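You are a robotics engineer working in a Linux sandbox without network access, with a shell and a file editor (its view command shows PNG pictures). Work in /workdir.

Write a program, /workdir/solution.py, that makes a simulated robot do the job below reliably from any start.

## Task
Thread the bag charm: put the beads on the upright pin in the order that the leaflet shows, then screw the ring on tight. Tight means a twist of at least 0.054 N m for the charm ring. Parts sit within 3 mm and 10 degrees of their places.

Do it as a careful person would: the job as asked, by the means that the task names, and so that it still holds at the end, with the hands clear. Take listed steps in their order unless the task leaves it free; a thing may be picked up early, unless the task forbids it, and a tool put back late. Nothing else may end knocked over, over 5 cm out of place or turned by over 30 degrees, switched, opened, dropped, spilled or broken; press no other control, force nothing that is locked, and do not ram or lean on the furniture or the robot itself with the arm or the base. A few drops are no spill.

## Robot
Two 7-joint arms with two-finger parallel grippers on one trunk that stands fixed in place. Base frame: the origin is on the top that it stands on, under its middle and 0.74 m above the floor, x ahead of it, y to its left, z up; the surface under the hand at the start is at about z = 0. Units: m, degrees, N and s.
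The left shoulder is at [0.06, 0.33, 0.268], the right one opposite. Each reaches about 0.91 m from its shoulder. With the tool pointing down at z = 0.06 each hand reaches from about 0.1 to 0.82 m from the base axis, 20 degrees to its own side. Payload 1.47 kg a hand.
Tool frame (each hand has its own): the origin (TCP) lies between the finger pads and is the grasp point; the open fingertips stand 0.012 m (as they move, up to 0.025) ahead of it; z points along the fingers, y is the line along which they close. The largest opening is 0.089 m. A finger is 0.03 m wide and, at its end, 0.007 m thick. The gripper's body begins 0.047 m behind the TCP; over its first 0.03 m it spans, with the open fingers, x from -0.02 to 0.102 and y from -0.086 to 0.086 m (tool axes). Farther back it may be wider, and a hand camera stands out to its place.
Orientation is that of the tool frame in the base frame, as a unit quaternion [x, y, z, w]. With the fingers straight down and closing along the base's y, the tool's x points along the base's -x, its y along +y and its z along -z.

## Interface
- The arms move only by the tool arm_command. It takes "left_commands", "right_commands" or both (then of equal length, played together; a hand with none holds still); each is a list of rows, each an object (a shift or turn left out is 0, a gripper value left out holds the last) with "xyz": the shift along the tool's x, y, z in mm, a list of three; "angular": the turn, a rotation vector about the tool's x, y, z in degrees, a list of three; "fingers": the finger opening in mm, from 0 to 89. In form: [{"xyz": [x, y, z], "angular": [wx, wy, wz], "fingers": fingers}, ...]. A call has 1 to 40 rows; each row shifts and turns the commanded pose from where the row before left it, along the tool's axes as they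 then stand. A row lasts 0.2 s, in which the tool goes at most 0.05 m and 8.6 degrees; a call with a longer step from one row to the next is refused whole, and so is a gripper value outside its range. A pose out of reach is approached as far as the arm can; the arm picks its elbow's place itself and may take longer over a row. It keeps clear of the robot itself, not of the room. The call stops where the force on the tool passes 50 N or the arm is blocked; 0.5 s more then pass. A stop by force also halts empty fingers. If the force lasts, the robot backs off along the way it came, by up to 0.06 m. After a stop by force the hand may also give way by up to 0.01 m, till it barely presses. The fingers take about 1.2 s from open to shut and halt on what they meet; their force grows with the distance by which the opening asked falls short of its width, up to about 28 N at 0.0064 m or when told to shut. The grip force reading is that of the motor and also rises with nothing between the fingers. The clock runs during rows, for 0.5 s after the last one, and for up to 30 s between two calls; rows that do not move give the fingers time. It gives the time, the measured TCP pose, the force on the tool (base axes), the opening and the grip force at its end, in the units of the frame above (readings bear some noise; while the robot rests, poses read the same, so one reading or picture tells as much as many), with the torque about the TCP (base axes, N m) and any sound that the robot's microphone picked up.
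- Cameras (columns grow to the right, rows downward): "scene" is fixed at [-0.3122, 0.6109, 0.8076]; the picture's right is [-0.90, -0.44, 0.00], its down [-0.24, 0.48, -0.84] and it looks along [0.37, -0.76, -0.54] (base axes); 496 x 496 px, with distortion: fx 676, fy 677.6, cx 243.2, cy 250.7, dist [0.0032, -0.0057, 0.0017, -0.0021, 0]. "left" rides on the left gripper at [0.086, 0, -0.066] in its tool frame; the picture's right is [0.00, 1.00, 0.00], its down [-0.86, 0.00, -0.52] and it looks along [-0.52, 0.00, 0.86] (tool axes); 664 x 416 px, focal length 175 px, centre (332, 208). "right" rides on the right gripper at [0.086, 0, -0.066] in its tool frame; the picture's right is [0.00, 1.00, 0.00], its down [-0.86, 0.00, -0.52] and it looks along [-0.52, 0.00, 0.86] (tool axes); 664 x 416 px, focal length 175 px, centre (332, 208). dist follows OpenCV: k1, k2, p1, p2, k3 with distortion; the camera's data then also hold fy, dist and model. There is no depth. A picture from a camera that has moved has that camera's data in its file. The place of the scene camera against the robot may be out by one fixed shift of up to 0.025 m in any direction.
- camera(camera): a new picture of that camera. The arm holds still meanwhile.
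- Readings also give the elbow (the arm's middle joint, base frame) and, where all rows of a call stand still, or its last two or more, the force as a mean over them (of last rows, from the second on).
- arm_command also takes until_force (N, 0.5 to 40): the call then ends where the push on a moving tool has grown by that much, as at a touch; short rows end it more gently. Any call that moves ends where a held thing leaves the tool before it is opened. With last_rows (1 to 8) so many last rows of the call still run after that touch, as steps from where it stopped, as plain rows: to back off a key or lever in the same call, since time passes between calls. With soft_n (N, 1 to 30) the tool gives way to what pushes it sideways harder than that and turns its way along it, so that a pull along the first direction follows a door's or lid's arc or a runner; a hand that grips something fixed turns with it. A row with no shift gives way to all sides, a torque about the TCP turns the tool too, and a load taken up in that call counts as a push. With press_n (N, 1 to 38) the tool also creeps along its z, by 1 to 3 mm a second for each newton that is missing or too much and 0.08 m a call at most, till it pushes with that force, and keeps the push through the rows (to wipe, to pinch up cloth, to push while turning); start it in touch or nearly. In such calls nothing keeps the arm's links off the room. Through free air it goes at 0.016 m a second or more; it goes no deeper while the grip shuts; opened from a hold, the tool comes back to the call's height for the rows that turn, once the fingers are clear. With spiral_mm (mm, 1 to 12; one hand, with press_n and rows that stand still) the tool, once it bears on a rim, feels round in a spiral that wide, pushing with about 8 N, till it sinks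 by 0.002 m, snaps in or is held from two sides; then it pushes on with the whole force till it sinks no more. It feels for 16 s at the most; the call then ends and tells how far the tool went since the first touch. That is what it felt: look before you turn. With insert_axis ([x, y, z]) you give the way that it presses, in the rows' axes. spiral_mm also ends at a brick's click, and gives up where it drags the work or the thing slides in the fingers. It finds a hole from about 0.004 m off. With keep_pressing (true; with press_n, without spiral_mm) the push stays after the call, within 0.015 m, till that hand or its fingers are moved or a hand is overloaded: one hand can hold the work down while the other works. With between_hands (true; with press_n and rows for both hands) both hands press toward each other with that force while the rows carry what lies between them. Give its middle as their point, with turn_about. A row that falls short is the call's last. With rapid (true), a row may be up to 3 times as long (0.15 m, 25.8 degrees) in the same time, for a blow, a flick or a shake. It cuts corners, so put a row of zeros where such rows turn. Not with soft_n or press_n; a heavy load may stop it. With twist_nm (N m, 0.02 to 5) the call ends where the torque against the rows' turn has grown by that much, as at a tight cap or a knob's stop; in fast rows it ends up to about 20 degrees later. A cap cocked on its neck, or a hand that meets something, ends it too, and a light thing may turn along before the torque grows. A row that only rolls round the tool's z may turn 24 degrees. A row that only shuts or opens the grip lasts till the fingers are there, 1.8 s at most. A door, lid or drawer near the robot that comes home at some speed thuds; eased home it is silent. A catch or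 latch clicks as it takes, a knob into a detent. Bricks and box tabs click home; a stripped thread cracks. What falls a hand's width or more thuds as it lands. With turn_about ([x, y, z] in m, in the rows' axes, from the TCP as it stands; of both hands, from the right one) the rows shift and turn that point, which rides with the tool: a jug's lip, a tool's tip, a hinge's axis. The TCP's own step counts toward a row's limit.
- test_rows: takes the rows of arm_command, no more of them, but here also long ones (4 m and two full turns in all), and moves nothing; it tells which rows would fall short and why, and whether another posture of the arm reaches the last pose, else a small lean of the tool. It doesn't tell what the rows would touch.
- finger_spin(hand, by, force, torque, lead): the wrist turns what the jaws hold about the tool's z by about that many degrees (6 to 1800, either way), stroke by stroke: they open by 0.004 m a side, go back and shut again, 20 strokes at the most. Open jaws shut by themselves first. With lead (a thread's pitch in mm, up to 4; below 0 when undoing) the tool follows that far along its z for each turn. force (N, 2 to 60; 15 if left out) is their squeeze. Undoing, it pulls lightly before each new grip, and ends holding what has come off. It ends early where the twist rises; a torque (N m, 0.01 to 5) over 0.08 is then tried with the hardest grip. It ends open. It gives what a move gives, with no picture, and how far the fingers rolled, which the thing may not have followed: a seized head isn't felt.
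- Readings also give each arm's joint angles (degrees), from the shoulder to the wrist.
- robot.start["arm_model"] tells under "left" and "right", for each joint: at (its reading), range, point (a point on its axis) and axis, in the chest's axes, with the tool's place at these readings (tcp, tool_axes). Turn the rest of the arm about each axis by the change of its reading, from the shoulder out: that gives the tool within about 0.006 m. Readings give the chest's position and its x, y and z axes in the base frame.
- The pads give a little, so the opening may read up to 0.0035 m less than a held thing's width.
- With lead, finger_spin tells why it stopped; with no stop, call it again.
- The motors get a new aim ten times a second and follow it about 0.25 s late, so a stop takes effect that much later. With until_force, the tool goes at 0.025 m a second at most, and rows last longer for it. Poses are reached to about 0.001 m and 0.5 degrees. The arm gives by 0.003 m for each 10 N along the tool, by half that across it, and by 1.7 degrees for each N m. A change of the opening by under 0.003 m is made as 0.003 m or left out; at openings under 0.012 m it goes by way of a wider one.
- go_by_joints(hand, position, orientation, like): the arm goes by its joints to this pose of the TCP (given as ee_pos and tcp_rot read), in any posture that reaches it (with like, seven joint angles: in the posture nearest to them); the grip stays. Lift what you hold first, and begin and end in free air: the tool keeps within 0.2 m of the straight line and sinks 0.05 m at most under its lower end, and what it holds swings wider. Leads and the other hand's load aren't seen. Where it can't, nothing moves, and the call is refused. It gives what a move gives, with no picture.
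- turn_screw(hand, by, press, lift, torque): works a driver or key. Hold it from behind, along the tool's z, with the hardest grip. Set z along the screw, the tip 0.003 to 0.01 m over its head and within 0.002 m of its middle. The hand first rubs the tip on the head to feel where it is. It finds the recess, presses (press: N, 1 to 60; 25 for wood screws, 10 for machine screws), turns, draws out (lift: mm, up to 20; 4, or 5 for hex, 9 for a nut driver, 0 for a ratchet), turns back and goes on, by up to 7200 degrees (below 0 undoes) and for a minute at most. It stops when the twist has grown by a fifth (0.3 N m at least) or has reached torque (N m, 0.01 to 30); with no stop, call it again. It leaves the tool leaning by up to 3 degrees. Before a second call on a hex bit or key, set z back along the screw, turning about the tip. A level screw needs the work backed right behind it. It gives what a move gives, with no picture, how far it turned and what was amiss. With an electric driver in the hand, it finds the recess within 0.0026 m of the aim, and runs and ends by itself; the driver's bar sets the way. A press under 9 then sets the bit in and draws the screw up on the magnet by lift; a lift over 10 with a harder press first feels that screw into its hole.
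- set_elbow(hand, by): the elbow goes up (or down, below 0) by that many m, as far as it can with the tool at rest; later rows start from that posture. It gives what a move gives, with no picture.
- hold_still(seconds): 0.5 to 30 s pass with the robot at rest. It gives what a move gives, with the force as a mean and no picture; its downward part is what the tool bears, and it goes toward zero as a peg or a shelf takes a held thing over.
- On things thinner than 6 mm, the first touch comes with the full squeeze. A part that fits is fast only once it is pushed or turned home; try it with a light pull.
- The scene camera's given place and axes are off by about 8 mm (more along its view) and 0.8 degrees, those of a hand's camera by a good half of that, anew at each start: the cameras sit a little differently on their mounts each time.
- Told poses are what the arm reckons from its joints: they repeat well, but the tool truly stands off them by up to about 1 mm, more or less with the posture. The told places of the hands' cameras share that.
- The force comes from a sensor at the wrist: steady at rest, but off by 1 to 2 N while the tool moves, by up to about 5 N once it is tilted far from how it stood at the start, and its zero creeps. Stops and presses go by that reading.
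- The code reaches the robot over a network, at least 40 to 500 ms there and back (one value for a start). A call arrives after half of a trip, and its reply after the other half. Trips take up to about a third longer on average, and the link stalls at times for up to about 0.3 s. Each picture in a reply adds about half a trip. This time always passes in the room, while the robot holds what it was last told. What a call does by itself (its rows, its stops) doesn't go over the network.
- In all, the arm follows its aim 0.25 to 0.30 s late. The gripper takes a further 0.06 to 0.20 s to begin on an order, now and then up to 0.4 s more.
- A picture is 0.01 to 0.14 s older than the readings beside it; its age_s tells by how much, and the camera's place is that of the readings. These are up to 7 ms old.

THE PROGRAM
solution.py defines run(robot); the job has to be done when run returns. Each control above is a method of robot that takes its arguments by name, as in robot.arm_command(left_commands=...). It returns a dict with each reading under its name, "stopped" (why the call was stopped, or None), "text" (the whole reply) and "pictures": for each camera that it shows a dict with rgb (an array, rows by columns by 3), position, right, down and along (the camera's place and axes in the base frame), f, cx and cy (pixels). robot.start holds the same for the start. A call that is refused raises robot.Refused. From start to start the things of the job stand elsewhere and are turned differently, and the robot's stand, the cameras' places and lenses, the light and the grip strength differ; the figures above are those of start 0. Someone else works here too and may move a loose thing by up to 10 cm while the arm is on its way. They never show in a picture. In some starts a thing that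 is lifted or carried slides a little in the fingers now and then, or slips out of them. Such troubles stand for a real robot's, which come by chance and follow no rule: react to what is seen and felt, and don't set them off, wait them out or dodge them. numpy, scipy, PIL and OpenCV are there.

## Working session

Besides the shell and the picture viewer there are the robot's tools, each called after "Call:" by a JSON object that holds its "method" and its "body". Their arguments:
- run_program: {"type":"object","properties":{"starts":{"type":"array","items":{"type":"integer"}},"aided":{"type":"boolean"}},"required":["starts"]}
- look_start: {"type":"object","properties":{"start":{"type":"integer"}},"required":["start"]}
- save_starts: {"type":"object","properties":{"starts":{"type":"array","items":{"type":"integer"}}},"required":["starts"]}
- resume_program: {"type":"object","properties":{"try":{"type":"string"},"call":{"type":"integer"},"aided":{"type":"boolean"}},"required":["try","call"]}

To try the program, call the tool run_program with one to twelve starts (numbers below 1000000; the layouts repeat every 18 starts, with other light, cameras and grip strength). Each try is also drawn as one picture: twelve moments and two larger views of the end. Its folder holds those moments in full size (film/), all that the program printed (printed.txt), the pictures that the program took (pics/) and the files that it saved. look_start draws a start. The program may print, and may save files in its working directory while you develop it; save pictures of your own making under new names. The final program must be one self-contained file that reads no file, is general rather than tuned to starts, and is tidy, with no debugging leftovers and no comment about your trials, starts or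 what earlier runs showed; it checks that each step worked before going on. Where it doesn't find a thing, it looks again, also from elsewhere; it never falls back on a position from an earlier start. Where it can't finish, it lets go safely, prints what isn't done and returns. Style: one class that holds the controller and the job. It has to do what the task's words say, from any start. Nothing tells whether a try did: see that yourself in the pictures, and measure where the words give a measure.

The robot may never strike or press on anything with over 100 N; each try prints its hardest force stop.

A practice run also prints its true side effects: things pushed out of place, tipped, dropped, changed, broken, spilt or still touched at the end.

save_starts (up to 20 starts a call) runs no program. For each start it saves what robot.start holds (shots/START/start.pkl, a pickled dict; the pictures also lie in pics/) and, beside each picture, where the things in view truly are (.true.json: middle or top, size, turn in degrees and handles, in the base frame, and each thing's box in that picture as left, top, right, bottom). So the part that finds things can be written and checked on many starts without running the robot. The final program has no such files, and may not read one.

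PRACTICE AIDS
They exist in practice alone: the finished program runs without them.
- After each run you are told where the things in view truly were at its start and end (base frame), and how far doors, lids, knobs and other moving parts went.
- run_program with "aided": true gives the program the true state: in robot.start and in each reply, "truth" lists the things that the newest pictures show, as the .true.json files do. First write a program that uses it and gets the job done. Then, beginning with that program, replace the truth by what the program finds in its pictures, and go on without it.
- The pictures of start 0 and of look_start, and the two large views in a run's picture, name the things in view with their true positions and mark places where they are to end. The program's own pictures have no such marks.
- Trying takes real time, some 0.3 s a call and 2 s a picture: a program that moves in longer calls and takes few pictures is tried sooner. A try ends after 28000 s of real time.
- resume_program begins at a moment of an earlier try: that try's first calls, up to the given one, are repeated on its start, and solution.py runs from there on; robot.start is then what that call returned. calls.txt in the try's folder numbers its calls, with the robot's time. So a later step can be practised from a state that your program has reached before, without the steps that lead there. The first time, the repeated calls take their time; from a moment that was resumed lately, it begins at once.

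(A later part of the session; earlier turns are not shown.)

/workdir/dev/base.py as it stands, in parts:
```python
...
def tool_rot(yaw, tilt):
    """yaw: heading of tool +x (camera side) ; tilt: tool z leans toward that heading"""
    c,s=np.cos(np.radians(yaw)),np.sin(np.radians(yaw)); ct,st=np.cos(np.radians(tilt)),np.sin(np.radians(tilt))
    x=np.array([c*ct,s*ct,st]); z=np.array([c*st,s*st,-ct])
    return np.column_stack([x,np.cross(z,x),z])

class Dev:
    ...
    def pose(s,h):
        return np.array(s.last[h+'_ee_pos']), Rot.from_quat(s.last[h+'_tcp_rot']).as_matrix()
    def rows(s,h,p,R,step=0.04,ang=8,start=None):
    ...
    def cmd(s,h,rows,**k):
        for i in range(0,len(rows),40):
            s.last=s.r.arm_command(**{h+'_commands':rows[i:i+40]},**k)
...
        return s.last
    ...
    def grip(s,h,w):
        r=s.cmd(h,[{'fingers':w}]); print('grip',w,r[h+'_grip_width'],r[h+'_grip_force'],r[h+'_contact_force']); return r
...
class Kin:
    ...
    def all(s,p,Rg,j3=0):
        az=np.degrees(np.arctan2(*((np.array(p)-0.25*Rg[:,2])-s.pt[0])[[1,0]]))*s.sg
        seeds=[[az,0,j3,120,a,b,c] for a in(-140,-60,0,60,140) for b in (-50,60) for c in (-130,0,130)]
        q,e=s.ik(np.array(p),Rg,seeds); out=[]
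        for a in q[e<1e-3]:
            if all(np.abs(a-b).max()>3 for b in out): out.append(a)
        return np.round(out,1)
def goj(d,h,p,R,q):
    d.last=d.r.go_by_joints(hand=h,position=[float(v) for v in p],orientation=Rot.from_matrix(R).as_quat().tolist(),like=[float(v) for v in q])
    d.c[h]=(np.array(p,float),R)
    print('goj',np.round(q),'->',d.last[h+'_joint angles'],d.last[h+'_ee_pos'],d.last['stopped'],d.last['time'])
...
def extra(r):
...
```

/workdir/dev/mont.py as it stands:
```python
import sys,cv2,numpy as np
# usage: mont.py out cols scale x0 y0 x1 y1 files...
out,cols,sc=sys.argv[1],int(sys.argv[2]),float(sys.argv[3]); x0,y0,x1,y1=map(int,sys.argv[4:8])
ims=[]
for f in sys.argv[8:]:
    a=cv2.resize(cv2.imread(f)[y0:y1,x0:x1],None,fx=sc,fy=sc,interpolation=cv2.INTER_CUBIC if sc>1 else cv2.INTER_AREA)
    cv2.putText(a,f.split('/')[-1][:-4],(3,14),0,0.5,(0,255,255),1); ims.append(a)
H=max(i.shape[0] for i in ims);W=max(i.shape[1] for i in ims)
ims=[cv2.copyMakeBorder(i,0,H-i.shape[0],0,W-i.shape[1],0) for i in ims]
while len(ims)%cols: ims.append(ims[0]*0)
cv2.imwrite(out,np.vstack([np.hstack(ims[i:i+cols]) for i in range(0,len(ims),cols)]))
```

Call:
{"method": "run_program", "body": {"starts": [5], "aided": true}}

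```text
start 5: the program ran to its end; ended at 54 s after 71 calls; force stops 0; side effects: none; picture: runs/010_start5/film.png
truly, at the start (base frame, m): gold flat bead middle [0.197, -0.134, 0.01], turned -91.0 degrees; teal round bead middle [0.096, -0.406, 0.013], turned -81.0 degrees; white round bead middle [0.144, -0.152, 0.013], turned -113.0 degrees; pink square bead middle [0.192, -0.447, 0.013], turned -90.0 degrees; purple round bead middle [0.096, -0.183, 0.013], turned -108.0 degrees; white round bead middle [0.164, -0.396, 0.013], turned -84.0 degrees; red round bead middle [0.2, -0.169, 0.013], turned -92.0 degrees; gold flat bead middle [0.107, -0.448, 0.01], turned -91.0 degrees; charm ring middle [0.203, -0.407, 0.022], turned -93.0 degrees; pink gift box right front ear middle [0.047, -0.776, 0.002], turned to -0.0 degrees (shut 90.0, open 0.0); bag charm leaflet middle [0.367, -0.265, 0.133], turned -87.0 degrees; powder compact middle [0.086, -0.62, 0.009], turned -90.0 degrees; pink gift box wall top middle [0.156, -0.743, 0.002], turned to -0.0 degrees (shut 90.0, open 0.0); pink gift box inner wall middle [0.156, -0.713, 0.002], turned to -0.0 degrees (shut 90.0, open 0.0); pink gift box front wall middle [0.156, -0.774, 0.002], turned to -0.0 degrees (shut 90.0, open 0.0); pink gift box right side middle [0.047, -0.868, 0.002], turned to -0.0 degrees (shut 90.0, open 0.0)
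truly, at the end (base frame, m): gold flat bead middle [0.197, -0.134, 0.01], turned -91.0 degrees; teal round bead middle [0.096, -0.406, 0.013], turned -81.0 degrees; white round bead middle [0.144, -0.152, 0.013], turned -113.0 degrees; pink square bead middle [0.192, -0.447, 0.013], turned -90.0 degrees; purple round bead middle [0.096, -0.183, 0.013], turned -108.0 degrees; white round bead middle [0.164, -0.396, 0.013], turned -84.0 degrees; red round bead middle [0.2, -0.169, 0.013], turned -92.0 degrees; gold flat bead middle [0.107, -0.448, 0.01], turned -91.0 degrees; charm ring middle [0.203, -0.407, 0.022], turned -93.0 degrees; charm pin middle [0.176, -0.29, 0.073], turned -90.0 degrees; black round bead middle [0.156, -0.19, 0.013], turned -90.0 degrees; bag charm leaflet middle [0.367, -0.265, 0.133], turned -87.0 degrees; yellow square bead middle [0.156, -0.44, 0.013], turned -90.0 degrees; mascara carton middle [0.206, -0.62, 0.009], turned -87.0 degrees; powder compact middle [0.086, -0.62, 0.009], turned -90.0 degrees; nail buffer block middle [0.002, 0.12, 0.045], turned -90.0 degrees
truly, parts that move: pink gift box right front ear turns from 90 (shut) to 0 (open) degrees: -0 at the start, -0 to -0 on the way, -0 at the end; pink gift box wall top turns from 90 (shut) to 0 (open) degrees: -0 at the start, -0 to -0 on the way, -0 at the end; pink gift box inner wall turns from 90 (shut) to 0 (open) degrees: -0 at the start, -0 to -0 on the way, -0 at the end; pink gift box front wall turns from 90 (shut) to 0 (open) degrees: -0 at the start, -0 to -0 on the way, -0 at the end; pink gift box right side turns from 90 (shut) to 0 (open) degrees: -0 at the start, -0 to -0 on the way, -0 at the end
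 0.2 -0.2 -0.6] [0.9, -0.5, -0.8] 0.0241 [ -75.   28.  -24.  138. -152.  -69.   -3.] t 21.2 
## 50 120 [(0.007, 96.5, "uld meet the robot's body"), (0.02, 99.5, "uld meet the robot's body"), (0.04, 99.5, "uld meet the robot's body"), (0.08, 51.5, '')]
move [ 0.1351 -0.4713  0.1   ] err [ 0.2 -0.3  0.3] [0.8, -1.0, -0.3] 0.0241 [ -52.   32.  -13.  126. -176.  -72.   -7.] t 24.8 
## 50 180 [(0.007, 89.0, "uld meet the robot's body"), (0.02, 93.5, "uld meet the robot's body"), (0.04, 93.5, "uld meet the robot's body"), (0.08, 51.5, '')]
move [ 0.1351 -0.4713  0.1   ] err [ 0.1  0.2 -0.5] [0.6, -0.9, -0.2] 0.0241 [ -52.   37.  -12.  124. -175.  -75.   -7.] t 26.8 
## 55 180 [(0.007, 89.0, "uld meet the robot's body"), (0.02, 90.5, "uld meet the robot's body"), (0.04, 90.5, "uld meet the robot's body"), (0.08, 51.5, '')]
move [ 0.1774 -0.5507  0.2   ] err [ -4.9   9.6 -11.8] [0.8, -0.9, -0.2] 0.0241 [ -50.   35.  -16.  107. -176.  -95.   -8.] t 29.6 ['right hand out of reach, approached as far as the arm can: row 4 (row 4: joint 5, 6 at its end (1 is at the shoulder); short by 0.017 m and 0.0 degrees)']
goj [-160  -15    0  121    0   74    0] -> [-154.3, -15.2, -5.0, 121.3, -1.4, 73.6, 1.3] [-0.3174, -0.4675, 0.2978] None 35.0
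grip 32 0.032 0.0 [0.2, 0.0, 0.0]
move [ 0.388 -0.048  0.4  ] err [0.  0.5 0. ] [0.0, 0.0, -0.2] 0.032 [  45.    7.    5.   81.   -0.   93. -130.] t 38.1 
goj [74.  4.  0. 92. -0. 84. 93.] -> [62.6, 4.7, 11.9, 91.4, -1.2, 84.1, 93.6] [0.1996, -0.15, 0.3499] None 43.5
move [ 0.2  -0.15  0.22] err [-0.6 -0.5  0.5] [0.1, 0.1, 0.4] 0.032 [ 62.   6.  13. 111.  -2.  63.  94.] t 45.0 
move [ 0.176 -0.29   0.21 ] err [ 4.9 28.8  1.6] [0.0, 0.1, -0.1] 0.032 [ 68.  28.  14.  83.  -7.  70. 102.] t 46.6 ['left hand out of reach, approached as far as the arm can: row 4 (row 4: the arm would meet the other arm; short by 0.03 m and 0.0 degrees)']
move [ 0.176 -0.29   0.175] err [ 4.4 29.8  1.8] [0.2, 0.0, -0.1] 0.032 [ 68.  29.  14.  87.  -8.  65. 102.] t 47.8 
grip 32 0.032 0.1 [0.2, 0.1, 0.1]
## 32 1 (32, ' would meet the other arm')
## 32 -1 (26, ' would meet the other arm')
## 0 (41, '')
## -45 (8, ' would meet the other arm')
## 45 (9, ' would meet the other arm')
## 90 (9, ' would meet the other arm')
grip 4 0.0043 0.0 [0.2, 0.1, 0.0]
## 4 1 (32, ' would meet the other arm')
## 4 -1 (26, ' would meet the other arm')
## 0 (41, '')
## -45 (8, ' would meet the other arm')
## 45 (9, ' would meet the other arm')
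## 90 (9, ' would meet the other arm')
```

```bash
cd /workdir/runs/010_start5; grep -E "^##|out of" printed.txt | sed "s/uld meet the robot's body/B/g" | cut -c1-200 | head -12;  cd pics; python3 ../../../dev/mont.py /workdir/pics/a.png 2 1.1 0 0 664 496 $(ls *scene.png | tail -1) $(ls *left.png | tail -1)
```

```text
## 40 160 [(0.007, 96.5, "B"), (0.02, 98.0, "B"), (0.04, 98.0, "B"), (0.08, 51.5, '')]
## 45 160 [(0.007, 89.0, "B"), (0.02, 95.0, "B"), (0.04, 95.0, "B"), (0.08, 51.5, '')]
## 50 160 [(0.007, 89.0, "B"), (0.02, 93.5, "B"), (0.04, 93.5, "B"), (0.08, 51.5, '')]
## 55 160 [(0.007, 89.0, "B"), (0.02, 92.0, "B"), (0.04, 92.0, "B"), (0.08, 51.5, '')]
## 60 160 [(0.007, 87.5, "B"), (0.02, 89.0, "B"), (0.04, 89.0, "B"), (0.08, 51.5, '')]
## 50 140 [(0.007, 93.5, "B"), (0.02, 98.0, "B"), (0.04, 98.0, "B"), (0.08, 51.5, '')]
## 50 120 [(0.007, 96.5, "B"), (0.02, 99.5, "B"), (0.04, 99.5, "B"), (0.08, 51.5, '')]
## 50 180 [(0.007, 89.0, "B"), (0.02, 93.5, "B"), (0.04, 93.5, "B"), (0.08, 51.5, '')]
## 55 180 [(0.007, 89.0, "B"), (0.02, 90.5, "B"), (0.04, 90.5, "B"), (0.08, 51.5, '')]
move [ 0.1774 -0.5507  0.2   ] err [ -4.9   9.6 -11.8] [0.8, -0.9, -0.2] 0.0241 [ -50.   35.  -16.  107. -176.  -95.   -8.] t 29.6 ['right hand out of reach, approached as far as the arm can: row 4 (r
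move [ 0.176 -0.29   0.21 ] err [ 4.9 28.8  1.6] [0.0, 0.1, -0.1] 0.032 [ 68.  28.  14.  83.  -7.  70. 102.] t 46.6 ['left hand out of reach, approached as far as the arm can: row 4 (row 4: the arm wo
## 32 1 (32, ' would meet the other arm')
```

View /workdir/pics/a.png

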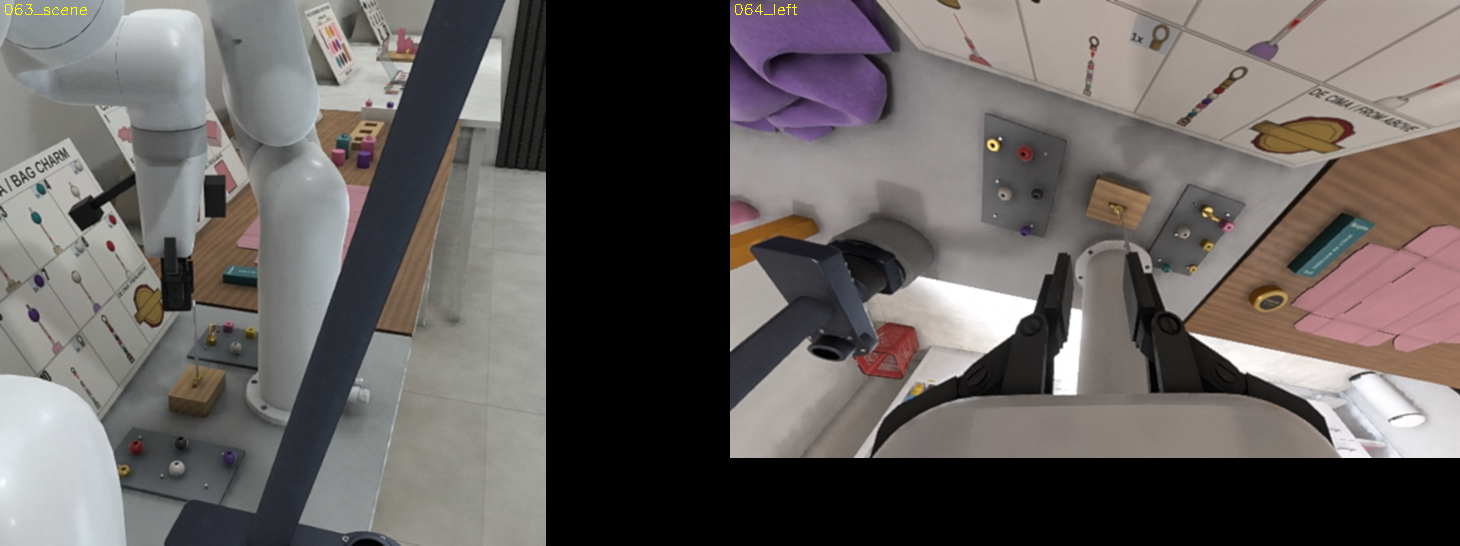

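```bash
cd /workdir; cat > dev/e9.py <<'E'
def run(robot):
    d=Dev(robot); h='right'; k=Kin(robot.start,h); Z=np.array([0,0,1.]); data=[]
    base=np.array([0.06,-0.33,0]); first=True
    def probe(az,t,rel,zs,j3=None):
        u=np.array([np.cos(np.radians(az)),np.sin(np.radians(az)),0])
        R=tool_rot(az+rel,t); p=base+u*0.17+Z*0.07; g=np.array([-0.015*(1 if t>=0 else -1),0,0.0245])
        if j3 is not None:
            pp=p+Z*0.1+u*0.08; goj(d,h,pp,R,[q for q in k.all(pp,R,j3) if q[5]<0][0])
        d.cmd(h,d.rows(h,p,R)); out=[]
        for z in zs:
            d.cmd(h,d.rows(h,base+u*0.14+Z*z-R@g,R)+[{'xyz':(-R.T@u*10).tolist()}]*8)
            r=d.cmd(h,[{'xyz':(-R.T@u*1).tolist()}]*12)
            P,Q=d.pose(h); c=P+Q@g-base
            out.append((round(c[2]*1000),round(np.hypot(c[0],c[1])*1000,1))); data.append((r[h+'_joint angles'],r[h+'_grip_width'],P,Q))
        print('##',r[h+'_grip_width'],az,t,rel,[(int(a),float(b)) for a,b in out],np.round(r[h+'_joint angles']))
        d.cmd(h,d.rows(h,p,R))
    d.grip(h,24)
    probe(-62,45,160,[0.007,0.015,0.025,0.04,0.06,0.08,0.1,0.13],-15)
    for t in (35,42,50,60): probe(-62,t,160,[0.007,0.025])
    for az in (-90,-75,-45,-30,0): probe(az,45,160,[0.007,0.025])
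    probe(-30,45,160,[0.007])
    for w in (14,50,80):
        d.grip(h,w); probe(-62,45,160,[0.007,0.025])
    d.grip(h,24)
    probe(-62,-25,0,[0.007,0.025],30)
    for t in (-20,-15,-10,-5): probe(-62,t,10,[0.007,0.025])
    pickle.dump(data,open('coll2.pkl','wb'))
E
cat dev/base.py dev/e9.py > solution.py; python3 - <<'E'
exec(open('/workdir/dev/base.py').read())
st=pickle.load(open('/workdir/shots/1/start.pkl','rb'));k=Kin(st,'right');az=-62;u=np.array([np.cos(np.radians(az)),np.sin(np.radians(az)),0])
for j in (30,-30): print(k.all(np.array([0.06,-0.33,0.17])+u*0.25,tool_rot(az,-25),j))
E
```

```text
[[ -93.7  -20.1   30.   143.1    7.7   79.9   -8.5]
 [ -87.9   15.6   30.   119.6  174.   -72.  -172. ]]
[[ -36.1   15.6  -30.   119.6 -174.   -72.   172. ]
 [ -30.3  -20.1  -30.   143.1   -7.7   79.9    8.5]]
```

Call:
{"method": "run_program", "body": {"starts": [1], "aided": true}}

```text
start 1: the program ran to its end; ended at 292 s after 131 calls; force stops 0; side effects: none; picture: runs/011_start1/film.png
truly, at the start (base frame, m): gold flat bead middle [0.447, 0.186, 0.01], turned 63.0 degrees; teal round bead middle [0.633, 0.342, 0.013], turned 51.0 degrees; white round bead middle [0.398, 0.214, 0.013], turned 59.0 degrees; pink square bead middle [0.587, 0.468, 0.013], turned 44.0 degrees; purple round bead middle [0.486, 0.218, 0.013], turned 45.0 degrees; white round bead middle [0.603, 0.394, 0.013], turned 45.0 degrees; red round bead middle [0.398, 0.274, 0.013], turned 49.0 degrees; gold flat bead middle [0.65, 0.382, 0.01], turned 47.0 degrees; charm ring middle [0.56, 0.412, 0.022], turned 43.0 degrees; bag charm leaflet middle [0.334, 0.491, 0.133], turned 40.0 degrees; charm pin middle [0.504, 0.33, 0.073], turned 45.0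 degrees; nail buffer block middle [0.338, -0.083, 0.045], turned 45.0 degrees; black round bead middle [0.448, 0.245, 0.013], turned 45.0 degrees; pink polish bottle middle [0.288, -0.132, 0.035], turned 45.0 degrees; yellow square bead middle [0.624, 0.422, 0.013], turned 45.0 degrees
truly, at the end (base frame, m): gold flat bead middle [0.447, 0.186, 0.01], turned 63.0 degrees; teal round bead middle [0.633, 0.342, 0.013], turned 51.0 degrees; white round bead middle [0.398, 0.214, 0.013], turned 59.0 degrees; pink square bead middle [0.587, 0.468, 0.013], turned 44.0 degrees; purple round bead middle [0.486, 0.218, 0.013], turned 45.0 degrees; white round bead middle [0.603, 0.394, 0.013], turned 45.0 degrees; red round bead middle [0.398, 0.274, 0.013], turned 49.0 degrees; gold flat bead middle [0.65, 0.382, 0.01], turned 47.0 degrees; charm ring middle [0.56, 0.412, 0.022], turned 43.0 degrees; red polish bottle middle [-0.107, -0.529, 0.035], turned 45.0 degrees; bag charm leaflet middle [0.334, 0.491, 0.133], turned 40.0 degrees; remover bottle middle [-0.157, -0.578, 0.05], turned 45.0 degrees; charm pin middle [0.504, 0.33, 0.073], turned 45.0 degrees; pink polish bottle middle [0.288, -0.132, 0.035], turned 45.0 degrees; black round bead middle [0.448, 0.245, 0.013], turned 45.0 degrees; yellow square bead middle [0.624, 0.422, 0.013], turned 45.0 degrees
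grip 24 0.0237 0.1 [0.0, 0.1, 0.1]
goj [ -59.   30.  -15.  110. -168.  -86.    1.] -> [-57.2, 29.9, -17.0, 110.1, -166.9, -86.6, 0.5] [0.1774, -0.5507, 0.1706] None 6.5
## 0.0237 -62 45 160 [(7, 93.4), (15, 98.1), (25, 98.1), (41, 98.3), (60, 97.6), (80, 94.7), (100, 95.0), (131, 94.8)] [ -54.   11.  -23.  143. -173.  -73.   -2.]
## 0.0237 -62 35 160 [(7, 111.2), (25, 112.3)] [ -56.   22.  -21.  145. -167.  -50.   -8.]
## 0.0237 -62 42 160 [(6, 94.8), (25, 99.3)] [ -60.   28.  -18.  142. -167.  -54.   -9.]
## 0.0237 -62 50 160 [(7, 91.6), (24, 96.5)] [ -60.   36.  -18.  137. -166.  -60.  -11.]
## 0.0237 -62 60 160 [(7, 90.7), (25, 91.4)] [ -62.   46.  -17.  130. -166.  -67.  -12.]
## 0.0237 -90 45 160 [(6, 85.3), (25, 90.4)] [ -78.   32.  -30.  142. -162.  -57.  -17.]
## 0.0237 -75 45 160 [(7, 88.5), (25, 94.1)] [ -67.   31.  -24.  142. -164.  -56.  -13.]
## 0.0237 -45 45 160 [(7, 97.3), (25, 103.7)] [ -48.   31.  -12.  139. -169.  -57.   -6.]
## 0.0237 -30 45 160 [(6, 101.1), (25, 106.9)] [ -36.   31.   -9.  138. -170.  -57.   -4.]
## 0.0237 0 45 160 [(7, 105.5), (25, 111.3)] [  -4.   31.  -11.  138. -170.  -58.   -5.]
## 0.0237 -30 45 160 [(7, 101.4)] [ -26.   35.  -21.  139. -164.  -55.  -13.]
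grip 14 0.0136 0.0 [0.1, 0.3, 0.1]
## 0.0136 -62 45 160 [(7, 92.1), (25, 97.9)] [ -47.   34.  -33.  141. -160.  -58.  -19.]
grip 50 0.0496 0.1 [0.2, 0.5, 0.2]
## 0.0496 -62 45 160 [(6, 90.5), (26, 95.7)] [ -47.   34.  -33.  142. -160.  -58.  -19.]
grip 80 0.0797 0.1 [0.1, 0.7, 0.2]
## 0.0797 -62 45 160 [(6, 87.8), (25, 84.6)] [ -46.   33.  -34.  144. -160.  -57.  -20.]
grip 24 0.0244 0.0 [0.3, 0.5, 0.2]
goj [ -88.   16.   30.  120.  174.  -72. -172.] -> [-85.5, 15.4, 27.2, 119.4, 174.6, -72.1, -172.8] [0.178, -0.5512, 0.1702] None 231.7
## 0.0244 -62 -25 0 [(7, 96.7), (25, 103.8)] [-127.   25.   74.  155.  155.  -47. -144.]
## 0.0244 -62 -20 10 [(7, 102.5), (25, 106.7)] [-135.   25.   89.  160.  149.  -45. -143.]
## 0.0244 -62 -15 10 [(6, 113.8), (25, 127.5)] [-140.    5.   84.  158.  171.  -37. -175.]
## 0.0244 -62 -10 10 [(14, 148.1), (14, 148.0)] [-144.   18.   96.  160.  150.  -36. -148.]
## 0.0244 -62 -5 10 [(25, 159.0), (25, 159.0)] [-174.   13.  122.  161.  160.  -33. -161.]
```

```bash
cd /workdir/runs/011_start1; grep -E "^##|Error" printed.txt | cut -c1-200
```

```text
## 0.0237 -62 45 160 [(7, 93.4), (15, 98.1), (25, 98.1), (41, 98.3), (60, 97.6), (80, 94.7), (100, 95.0), (131, 94.8)] [ -54.   11.  -23.  143. -173.  -73.   -2.]
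## 0.0237 -62 35 160 [(7, 111.2), (25, 112.3)] [ -56.   22.  -21.  145. -167.  -50.   -8.]
## 0.0237 -62 42 160 [(6, 94.8), (25, 99.3)] [ -60.   28.  -18.  142. -167.  -54.   -9.]
## 0.0237 -62 50 160 [(7, 91.6), (24, 96.5)] [ -60.   36.  -18.  137. -166.  -60.  -11.]
## 0.0237 -62 60 160 [(7, 90.7), (25, 91.4)] [ -62.   46.  -17.  130. -166.  -67.  -12.]
## 0.0237 -90 45 160 [(6, 85.3), (25, 90.4)] [ -78.   32.  -30.  142. -162.  -57.  -17.]
## 0.0237 -75 45 160 [(7, 88.5), (25, 94.1)] [ -67.   31.  -24.  142. -164.  -56.  -13.]
## 0.0237 -45 45 160 [(7, 97.3), (25, 103.7)] [ -48.   31.  -12.  139. -169.  -57.   -6.]
## 0.0237 -30 45 160 [(6, 101.1), (25, 106.9)] [ -36.   31.   -9.  138. -170.  -57.   -4.]
## 0.0237 0 45 160 [(7, 105.5), (25, 111.3)] [  -4.   31.  -11.  138. -170.  -58.   -5.]
## 0.0237 -30 45 160 [(7, 101.4)] [ -26.   35.  -21.  139. -164.  -55.  -13.]
## 0.0136 -62 45 160 [(7, 92.1), (25, 97.9)] [ -47.   34.  -33.  141. -160.  -58.  -19.]
## 0.0496 -62 45 160 [(6, 90.5), (26, 95.7)] [ -47.   34.  -33.  142. -160.  -58.  -19.]
## 0.0797 -62 45 160 [(6, 87.8), (25, 84.6)] [ -46.   33.  -34.  144. -160.  -57.  -20.]
## 0.0244 -62 -25 0 [(7, 96.7), (25, 103.8)] [-127.   25.   74.  155.  155.  -47. -144.]
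## 0.0244 -62 -20 10 [(7, 102.5), (25, 106.7)] [-135.   25.   89.  160.  149.  -45. -143.]
## 0.0244 -62 -15 10 [(6, 113.8), (25, 127.5)] [-140.    5.   84.  158.  171.  -37. -175.]
## 0.0244 -62 -10 10 [(14, 148.1), (14, 148.0)] [-144.   18.   96.  160.  150.  -36. -148.]
## 0.0244 -62 -5 10 [(25, 159.0), (25, 159.0)] [-174.   13.  122.  161.  160.  -33. -161.]
```

```bash
cd /workdir; cat > dev/e10.py <<'E'
def run(robot):
    d=Dev(robot); h='right'; k=Kin(robot.start,h); Z=np.array([0,0,1.]); data=[]
    base=np.array([0.078,-0.33,0]); g=np.array([-0.015,0,0.0245])
    az=-62;u=np.array([np.cos(np.radians(az)),np.sin(np.radians(az)),0])
    R=tool_rot(az+180,45); pp=base+u*0.22+Z*0.15; goj(d,h,pp,R,[q for q in k.all(pp,R,-25) if q[5]<0][0])
    def show(tag,r):
        P,Q=d.pose(h); c=P+Q@g-base
        print('##',tag,'d=%.1f z=%.1f'%(np.hypot(c[0],c[1])*1000,c[2]*1000),r[h+'_grip_width'],r[h+'_grip_force'],r[h+'_contact_force'],str(extra(r))[-90:])
    for t,z,dd in [(55,0.007,0.04),(50,0.007,0.04),(50,0.007,0.076),(55,0.03,0.078)]:
        R=tool_rot(az+180,t)
        d.cmd(h,d.rows(h,base+u*0.14+Z*z-R@g,R)); r=d.cmd(h,d.rows(h,base+u*dd+Z*z-R@g,R,step=0.003)); show(('in',t),r)
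        if dd>0.05:
            for w in (70,60,50,40,30,22,15):
                r=d.cmd(h,[{'fingers':w}]); show(w,r)
                if np.linalg.norm(r[h+'_contact_force'])>6 or r[h+'_grip_force']>8: break
            r=d.cmd(h,[{'xyz':(R.T@u*2).tolist()}]*3); show('out',r)
            r=d.cmd(h,[{'xyz':(R.T@u*25).tolist()}]); show('out',r)
            d.cmd(h,[{'fingers':89}])
E
cat dev/base.py dev/e10.py > solution.py
```

```text
(no output)
```

Call:
{"method": "run_program", "body": {"starts": [1], "aided": true}}

```text
start 1: the program ran to its end; ended at 62 s after 29 calls; force stops 0; side effects: none; picture: runs/012_start1/film.png
truly, at the start (base frame, m): gold flat bead middle [0.447, 0.186, 0.01], turned 63.0 degrees; teal round bead middle [0.633, 0.342, 0.013], turned 51.0 degrees; white round bead middle [0.398, 0.214, 0.013], turned 59.0 degrees; pink square bead middle [0.587, 0.468, 0.013], turned 44.0 degrees; purple round bead middle [0.486, 0.218, 0.013], turned 45.0 degrees; white round bead middle [0.603, 0.394, 0.013], turned 45.0 degrees; red round bead middle [0.398, 0.274, 0.013], turned 49.0 degrees; gold flat bead middle [0.65, 0.382, 0.01], turned 47.0 degrees; charm ring middle [0.56, 0.412, 0.022], turned 43.0 degrees; bag charm leaflet middle [0.334, 0.491, 0.133], turned 40.0 degrees; charm pin middle [0.504, 0.33, 0.073], turned 45.0 degrees; nail buffer block middle [0.338, -0.083, 0.045], turned 45.0 degrees; black round bead middle [0.448, 0.245, 0.013], turned 45.0 degrees; pink polish bottle middle [0.288, -0.132, 0.035], turned 45.0 degrees; yellow square bead middle [0.624, 0.422, 0.013], turned 45.0 degrees
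truly, at the end (base frame, m): gold flat bead middle [0.447, 0.186, 0.01], turned 63.0 degrees; teal round bead middle [0.633, 0.342, 0.013], turned 51.0 degrees; white round bead middle [0.398, 0.214, 0.013], turned 59.0 degrees; pink square bead middle [0.587, 0.468, 0.013], turned 44.0 degrees; purple round bead middle [0.486, 0.218, 0.013], turned 45.0 degrees; white round bead middle [0.603, 0.394, 0.013], turned 45.0 degrees; red round bead middle [0.398, 0.274, 0.013], turned 49.0 degrees; gold flat bead middle [0.65, 0.382, 0.01], turned 47.0 degrees; charm ring middle [0.56, 0.412, 0.022], turned 43.0 degrees; red polish bottle middle [-0.107, -0.529, 0.035], turned 45.0 degrees; bag charm leaflet middle [0.334, 0.491, 0.133], turned 40.0 degrees; pink polish bottle middle [0.288, -0.132, 0.035], turned 45.0 degrees; charm pin middle [0.504, 0.33, 0.073], turned 45.0 degrees; black round bead middle [0.448, 0.245, 0.013], turned 45.0 degrees; nail buffer block middle [0.338, -0.083, 0.045], turned 45.0 degrees; yellow square bead middle [0.624, 0.422, 0.013], turned 45.0 degrees
goj [ -40.   32.  -25.  114. -171.  -83.  -10.] -> [-39.2, 31.7, -26.3, 114.1, -170.3, -82.9, -10.8] [0.1809, -0.5245, 0.1499] None 4.7
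## ('in', 55) d=57.3 z=7.7 0.0888 0.1 [0.1, 0.5, 0.3] 
## ('in', 50) d=64.3 z=7.4 0.0888 0.2 [0.2, 0.4, 0.4] 
## ('in', 50) d=74.7 z=7.0 0.0888 0.1 [0.1, 0.4, 0.4] 
## 70 d=74.9 z=7.0 0.07 0.0 [0.0, 0.4, 0.3] 
## 60 d=74.8 z=7.0 0.0601 0.1 [0.2, 0.4, 0.3] 
## 50 d=74.8 z=6.9 0.05 0.0 [0.1, 0.3, 0.4] 
## 40 d=74.8 z=6.9 0.04 0.1 [0.1, 0.4, 0.3] 
## 30 d=75.0 z=6.8 0.03 1.1 [-0.9, -0.6, -0.2] 
## 22 d=75.1 z=6.7 0.0224 0.9 [-0.3, -0.7, -0.2] 
## 15 d=75.0 z=6.6 0.0168 1.5 [-0.7, -1.9, -2.3] 
## out d=80.5 z=6.5 0.0155 0.0 [0.2, 0.5, 0.2] 
## out d=106.0 z=6.9 0.0155 0.0 [0.2, 0.6, -0.3] 
## ('in', 55) d=78.3 z=30.0 0.0888 0.0 [0.5, 0.4, 0.3] 
## 70 d=78.2 z=31.0 0.0696 0.1 [0.3, 0.4, 0.2] 
## 60 d=78.2 z=31.0 0.0596 0.1 [0.3, 0.4, 0.1] 
## 50 d=78.2 z=30.9 0.0496 0.1 [0.3, 0.4, 0.2] 
## 40 d=78.2 z=30.9 0.0396 0.2 [0.3, 0.4, 0.1] 
## 30 d=78.5 z=30.9 0.03 0.3 [0.2, -0.7, 0.0] 
## 22 d=79.5 z=31.0 0.0224 0.6 [0.7, -4.0, 0.3] 
## 15 d=80.0 z=30.9 0.0155 1.0 [1.6, -4.5, 0.5] 
## out d=83.7 z=30.0 0.0153 0.1 [0.2, 0.5, 0.0] 
## out d=108.4 z=30.8 0.0153 0.0 [0.5, 0.6, -0.2]
```

```bash
cd /workdir && ls && ls dev runs && cat dev/base.py && cat dev/e10.py && cat summ.py
```

```text
dev
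pics
runs
shots
solution.py
start0
summ.py
dev:
base.py
e1.py
e10.py
e2.py
e3.py
e4.py
e5.py
e6.py
e7.py
e8.py
e9.py
mont.py

runs:
002_start1
003_start1
004_start1
005_start1
006_start5
007_start1
008_start1
009_start1
009_start13
010_start5
011_start1
012_start1
import numpy as np, cv2, pickle, time
from scipy.spatial.transform import Rotation as Rot

def tool_rot(yaw, tilt):
    """yaw: heading of tool +x (camera side) ; tilt: tool z leans toward that heading"""
    c,s=np.cos(np.radians(yaw)),np.sin(np.radians(yaw)); ct,st=np.cos(np.radians(tilt)),np.sin(np.radians(tilt))
    x=np.array([c*ct,s*ct,st]); z=np.array([c*st,s*st,-ct])
    return np.column_stack([x,np.cross(z,x),z])

class Dev:
    def __init__(s, robot):
        s.r=robot; s.last=robot.start; s.log=[]; s.c={h:s.pose(h) for h in('left','right')}; np.set_printoptions(suppress=True,linewidth=200)
    def pose(s,h):
        return np.array(s.last[h+'_ee_pos']), Rot.from_quat(s.last[h+'_tcp_rot']).as_matrix()
    def rows(s,h,p,R,step=0.04,ang=8,start=None):
        p0,R0=start or s.pose(h)
        if R is None: R=R0
        rv=Rot.from_matrix(R0.T@R).as_rotvec(); d=np.array(p)-p0
        n=int(max(1,np.ceil(np.linalg.norm(d)/step),np.ceil(np.degrees(np.linalg.norm(rv))/ang)))
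        out=[]
        for i in range(n):
            Ri=R0@Rot.from_rotvec(rv*i/n).as_matrix()
            out.append({'xyz':(Ri.T@d/n*1000).tolist(),'angular':np.degrees(rv/n).tolist()})
        return out
    def cmd(s,h,rows,**k):
        for i in range(0,len(rows),40):
            s.last=s.r.arm_command(**{h+'_commands':rows[i:i+40]},**k)
            if s.last['stopped']: print('STOP',s.last['stopped'][:70]); break
        return s.last
    def move(s,h,p,R=None,step=0.04,ang=8,**k):
        if R is None: R=s.c[h][1]
        p=np.array(p,float); p0=s.c[h][0]
        r=s.cmd(h,s.rows(h,p,R,step,ang,start=s.c[h]),**k)
        s.c[h]=(p,R)
        if r['stopped']:
            u=(p-p0)/max(np.linalg.norm(p-p0),1e-9); s.c[h]=(p0+u*(u@(s.pose(h)[0]-p0)),s.pose(h)[1] if 'twist_nm' in k else R)
        print('move',np.round(p,4),'err',np.round((r[h+'_ee_pos']-p)*1000,1),r[h+'_contact_force'],r[h+'_grip_width'],np.round(r[h+'_joint angles']),'t',r['time'],extra(r))
        return r
    def grip(s,h,w):
        r=s.cmd(h,[{'fingers':w}]); print('grip',w,r[h+'_grip_width'],r[h+'_grip_force'],r[h+'_contact_force']); return r
    def pic(s,c,tag=''):
        r=s.r.camera(camera=c); s.log.append((tag,c,r,dict(s.last,pictures=None)))
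        pickle.dump(s.log,open('log.pkl','wb')); return r

class Kin:
    def __init__(s,start,h):
        m=start['arm_model'][h]; s.at=np.array(m['at']); s.rng=np.array(m['range'])
        c=np.array(start['chest position'])
        s.pt=np.array(m['point'])+c; s.ax=np.array(m['axis']); s.ax/=np.linalg.norm(s.ax,axis=1)[:,None]
        s.tcp=np.array(m['tcp'])+c; s.R=np.array(m['tool_axes']).T
        s.sg=np.sign(s.ax[0,2])
    def fk(s,q):
        q=np.atleast_2d(q); n=len(q); R=np.tile(np.eye(3),(n,1,1)); t=np.zeros((n,3)); P=[];A=[]
        for i in range(7):
            P.append(R@s.pt[i]+t); A.append(R@s.ax[i])
            Ri=Rot.from_rotvec(np.radians(q[:,i]-s.at[i])[:,None]*s.ax[i]).as_matrix()
            R=R@Ri; t=P[-1]-R@s.pt[i]
        return R@s.tcp+t,R@s.R,np.stack(P,1),np.stack(A,1)
    def ik(s,p,Rg,q,lock3=True,it=60):
        q=np.atleast_2d(np.array(q,float)).copy()
        for _ in range(it):
            t,R,P,A=s.fk(q)
            e=np.hstack([p-t,0.25*Rot.from_matrix(Rg@R.transpose(0,2,1)).as_rotvec()])
            J=np.concatenate([np.cross(A,t[:,None]-P),0.25*A],2).transpose(0,2,1)
            if lock3: J[:,:,2]=0
            dq=(J.transpose(0,2,1)@np.linalg.solve(J@J.transpose(0,2,1)+1e-4*np.eye(6),e[...,None]))[...,0]
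            dq=np.degrees(dq); dq*=np.minimum(1,20/np.maximum(np.abs(dq).max(1),1e-9))[:,None]
            q=np.clip(q+dq,s.rng[:,0],s.rng[:,1])
        return q,np.linalg.norm(e,axis=1)
    def all(s,p,Rg,j3=0):
        az=np.degrees(np.arctan2(*((np.array(p)-0.25*Rg[:,2])-s.pt[0])[[1,0]]))*s.sg
        seeds=[[az,0,j3,120,a,b,c] for a in(-140,-60,0,60,140) for b in (-50,60) for c in (-130,0,130)]
        q,e=s.ik(np.array(p),Rg,seeds); out=[]
        for a in q[e<1e-3]:
            if all(np.abs(a-b).max()>3 for b in out): out.append(a)
        return np.round(out,1)
def goj(d,h,p,R,q):
    d.last=d.r.go_by_joints(hand=h,position=[float(v) for v in p],orientation=Rot.from_matrix(R).as_quat().tolist(),like=[float(v) for v in q])
    d.c[h]=(np.array(p,float),R)
    print('goj',np.round(q),'->',d.last[h+'_joint angles'],d.last[h+'_ee_pos'],d.last['stopped'],d.last['time'])
def tr(r,*names):
    for t in r['truth']:
        if any(n in t['name'] for n in names): print('   T',t['name'],t['centre'],t.get('yaw'),t.get('tilt'),t.get('foot_top_z'))
def exact(d,h,p,R):
    d.move(h,p,R); r=d.r.hold_still(seconds=0.5); d.last=r; print('  still',r[h+'_ee_pos'])
    d.move(h,p,R); r=d.r.hold_still(seconds=0.5); d.last=r; print('  still',r[h+'_ee_pos'])

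def extra(r):
    return [l for l in r['text'].split('\n') if not l.startswith(('left_','right_','time','chest','left joints','right joints','stopped in'))] or ''
def run(robot):
    d=Dev(robot); h='right'; k=Kin(robot.start,h); Z=np.array([0,0,1.]); data=[]
    base=np.array([0.078,-0.33,0]); g=np.array([-0.015,0,0.0245])
    az=-62;u=np.array([np.cos(np.radians(az)),np.sin(np.radians(az)),0])
    R=tool_rot(az+180,45); pp=base+u*0.22+Z*0.15; goj(d,h,pp,R,[q for q in k.all(pp,R,-25) if q[5]<0][0])
    def show(tag,r):
        P,Q=d.pose(h); c=P+Q@g-base
        print('##',tag,'d=%.1f z=%.1f'%(np.hypot(c[0],c[1])*1000,c[2]*1000),r[h+'_grip_width'],r[h+'_grip_force'],r[h+'_contact_force'],str(extra(r))[-90:])
    for t,z,dd in [(55,0.007,0.04),(50,0.007,0.04),(50,0.007,0.076),(55,0.03,0.078)]:
        R=tool_rot(az+180,t)
        d.cmd(h,d.rows(h,base+u*0.14+Z*z-R@g,R)); r=d.cmd(h,d.rows(h,base+u*dd+Z*z-R@g,R,step=0.003)); show(('in',t),r)
        if dd>0.05:
            for w in (70,60,50,40,30,22,15):
                r=d.cmd(h,[{'fingers':w}]); show(w,r)
                if np.linalg.norm(r[h+'_contact_force'])>6 or r[h+'_grip_force']>8: break
            r=d.cmd(h,[{'xyz':(R.T@u*2).tolist()}]*3); show('out',r)
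            r=d.cmd(h,[{'xyz':(R.T@u*25).tolist()}]); show('out',r)
            d.cmd(h,[{'fingers':89}])
import json,pickle,sys,numpy as np,cv2
ims=[];ls=[];rs=[]
for s in range(18):
    d=pickle.load(open(f'shots/{s}/start.pkl','rb'))
    th={}
    for c in ['scene','left','right']:
        for t in json.load(open(f'shots/{s}/pics/000_{c}.true.json'))['things']:
            th[(t['name'],tuple(t['centre']) if 'centre' in t else str(t))]=t
    print('start',s,d['left_ee_pos'],d['right_ee_pos'],d['pictures']['scene']['position'],d['chest position'], d['pictures']['left']['f'], d['pictures']['right']['f'])
    for k,t in th.items():
        if 'bead' in k[0] or 'charm' in k[0] or 'pin ' in k[0]: print('   ',t['name'],t['centre'],t.get('size'),t.get('yaw'))
    print('   others:',[k[0] for k in th if not('bead' in k[0] or 'charm' in k[0])])
    ims.append(d['pictures']['scene']['rgb']);ls.append(d['pictures']['left']['rgb']);rs.append(d['pictures']['right']['rgb'])
for n in range(3):
    cv2.imwrite(f'pics/sc{n}.png',np.vstack([np.hstack(ims[n*6+i*3:n*6+i*3+3]) for i in range(2)])[...,::-1])
```

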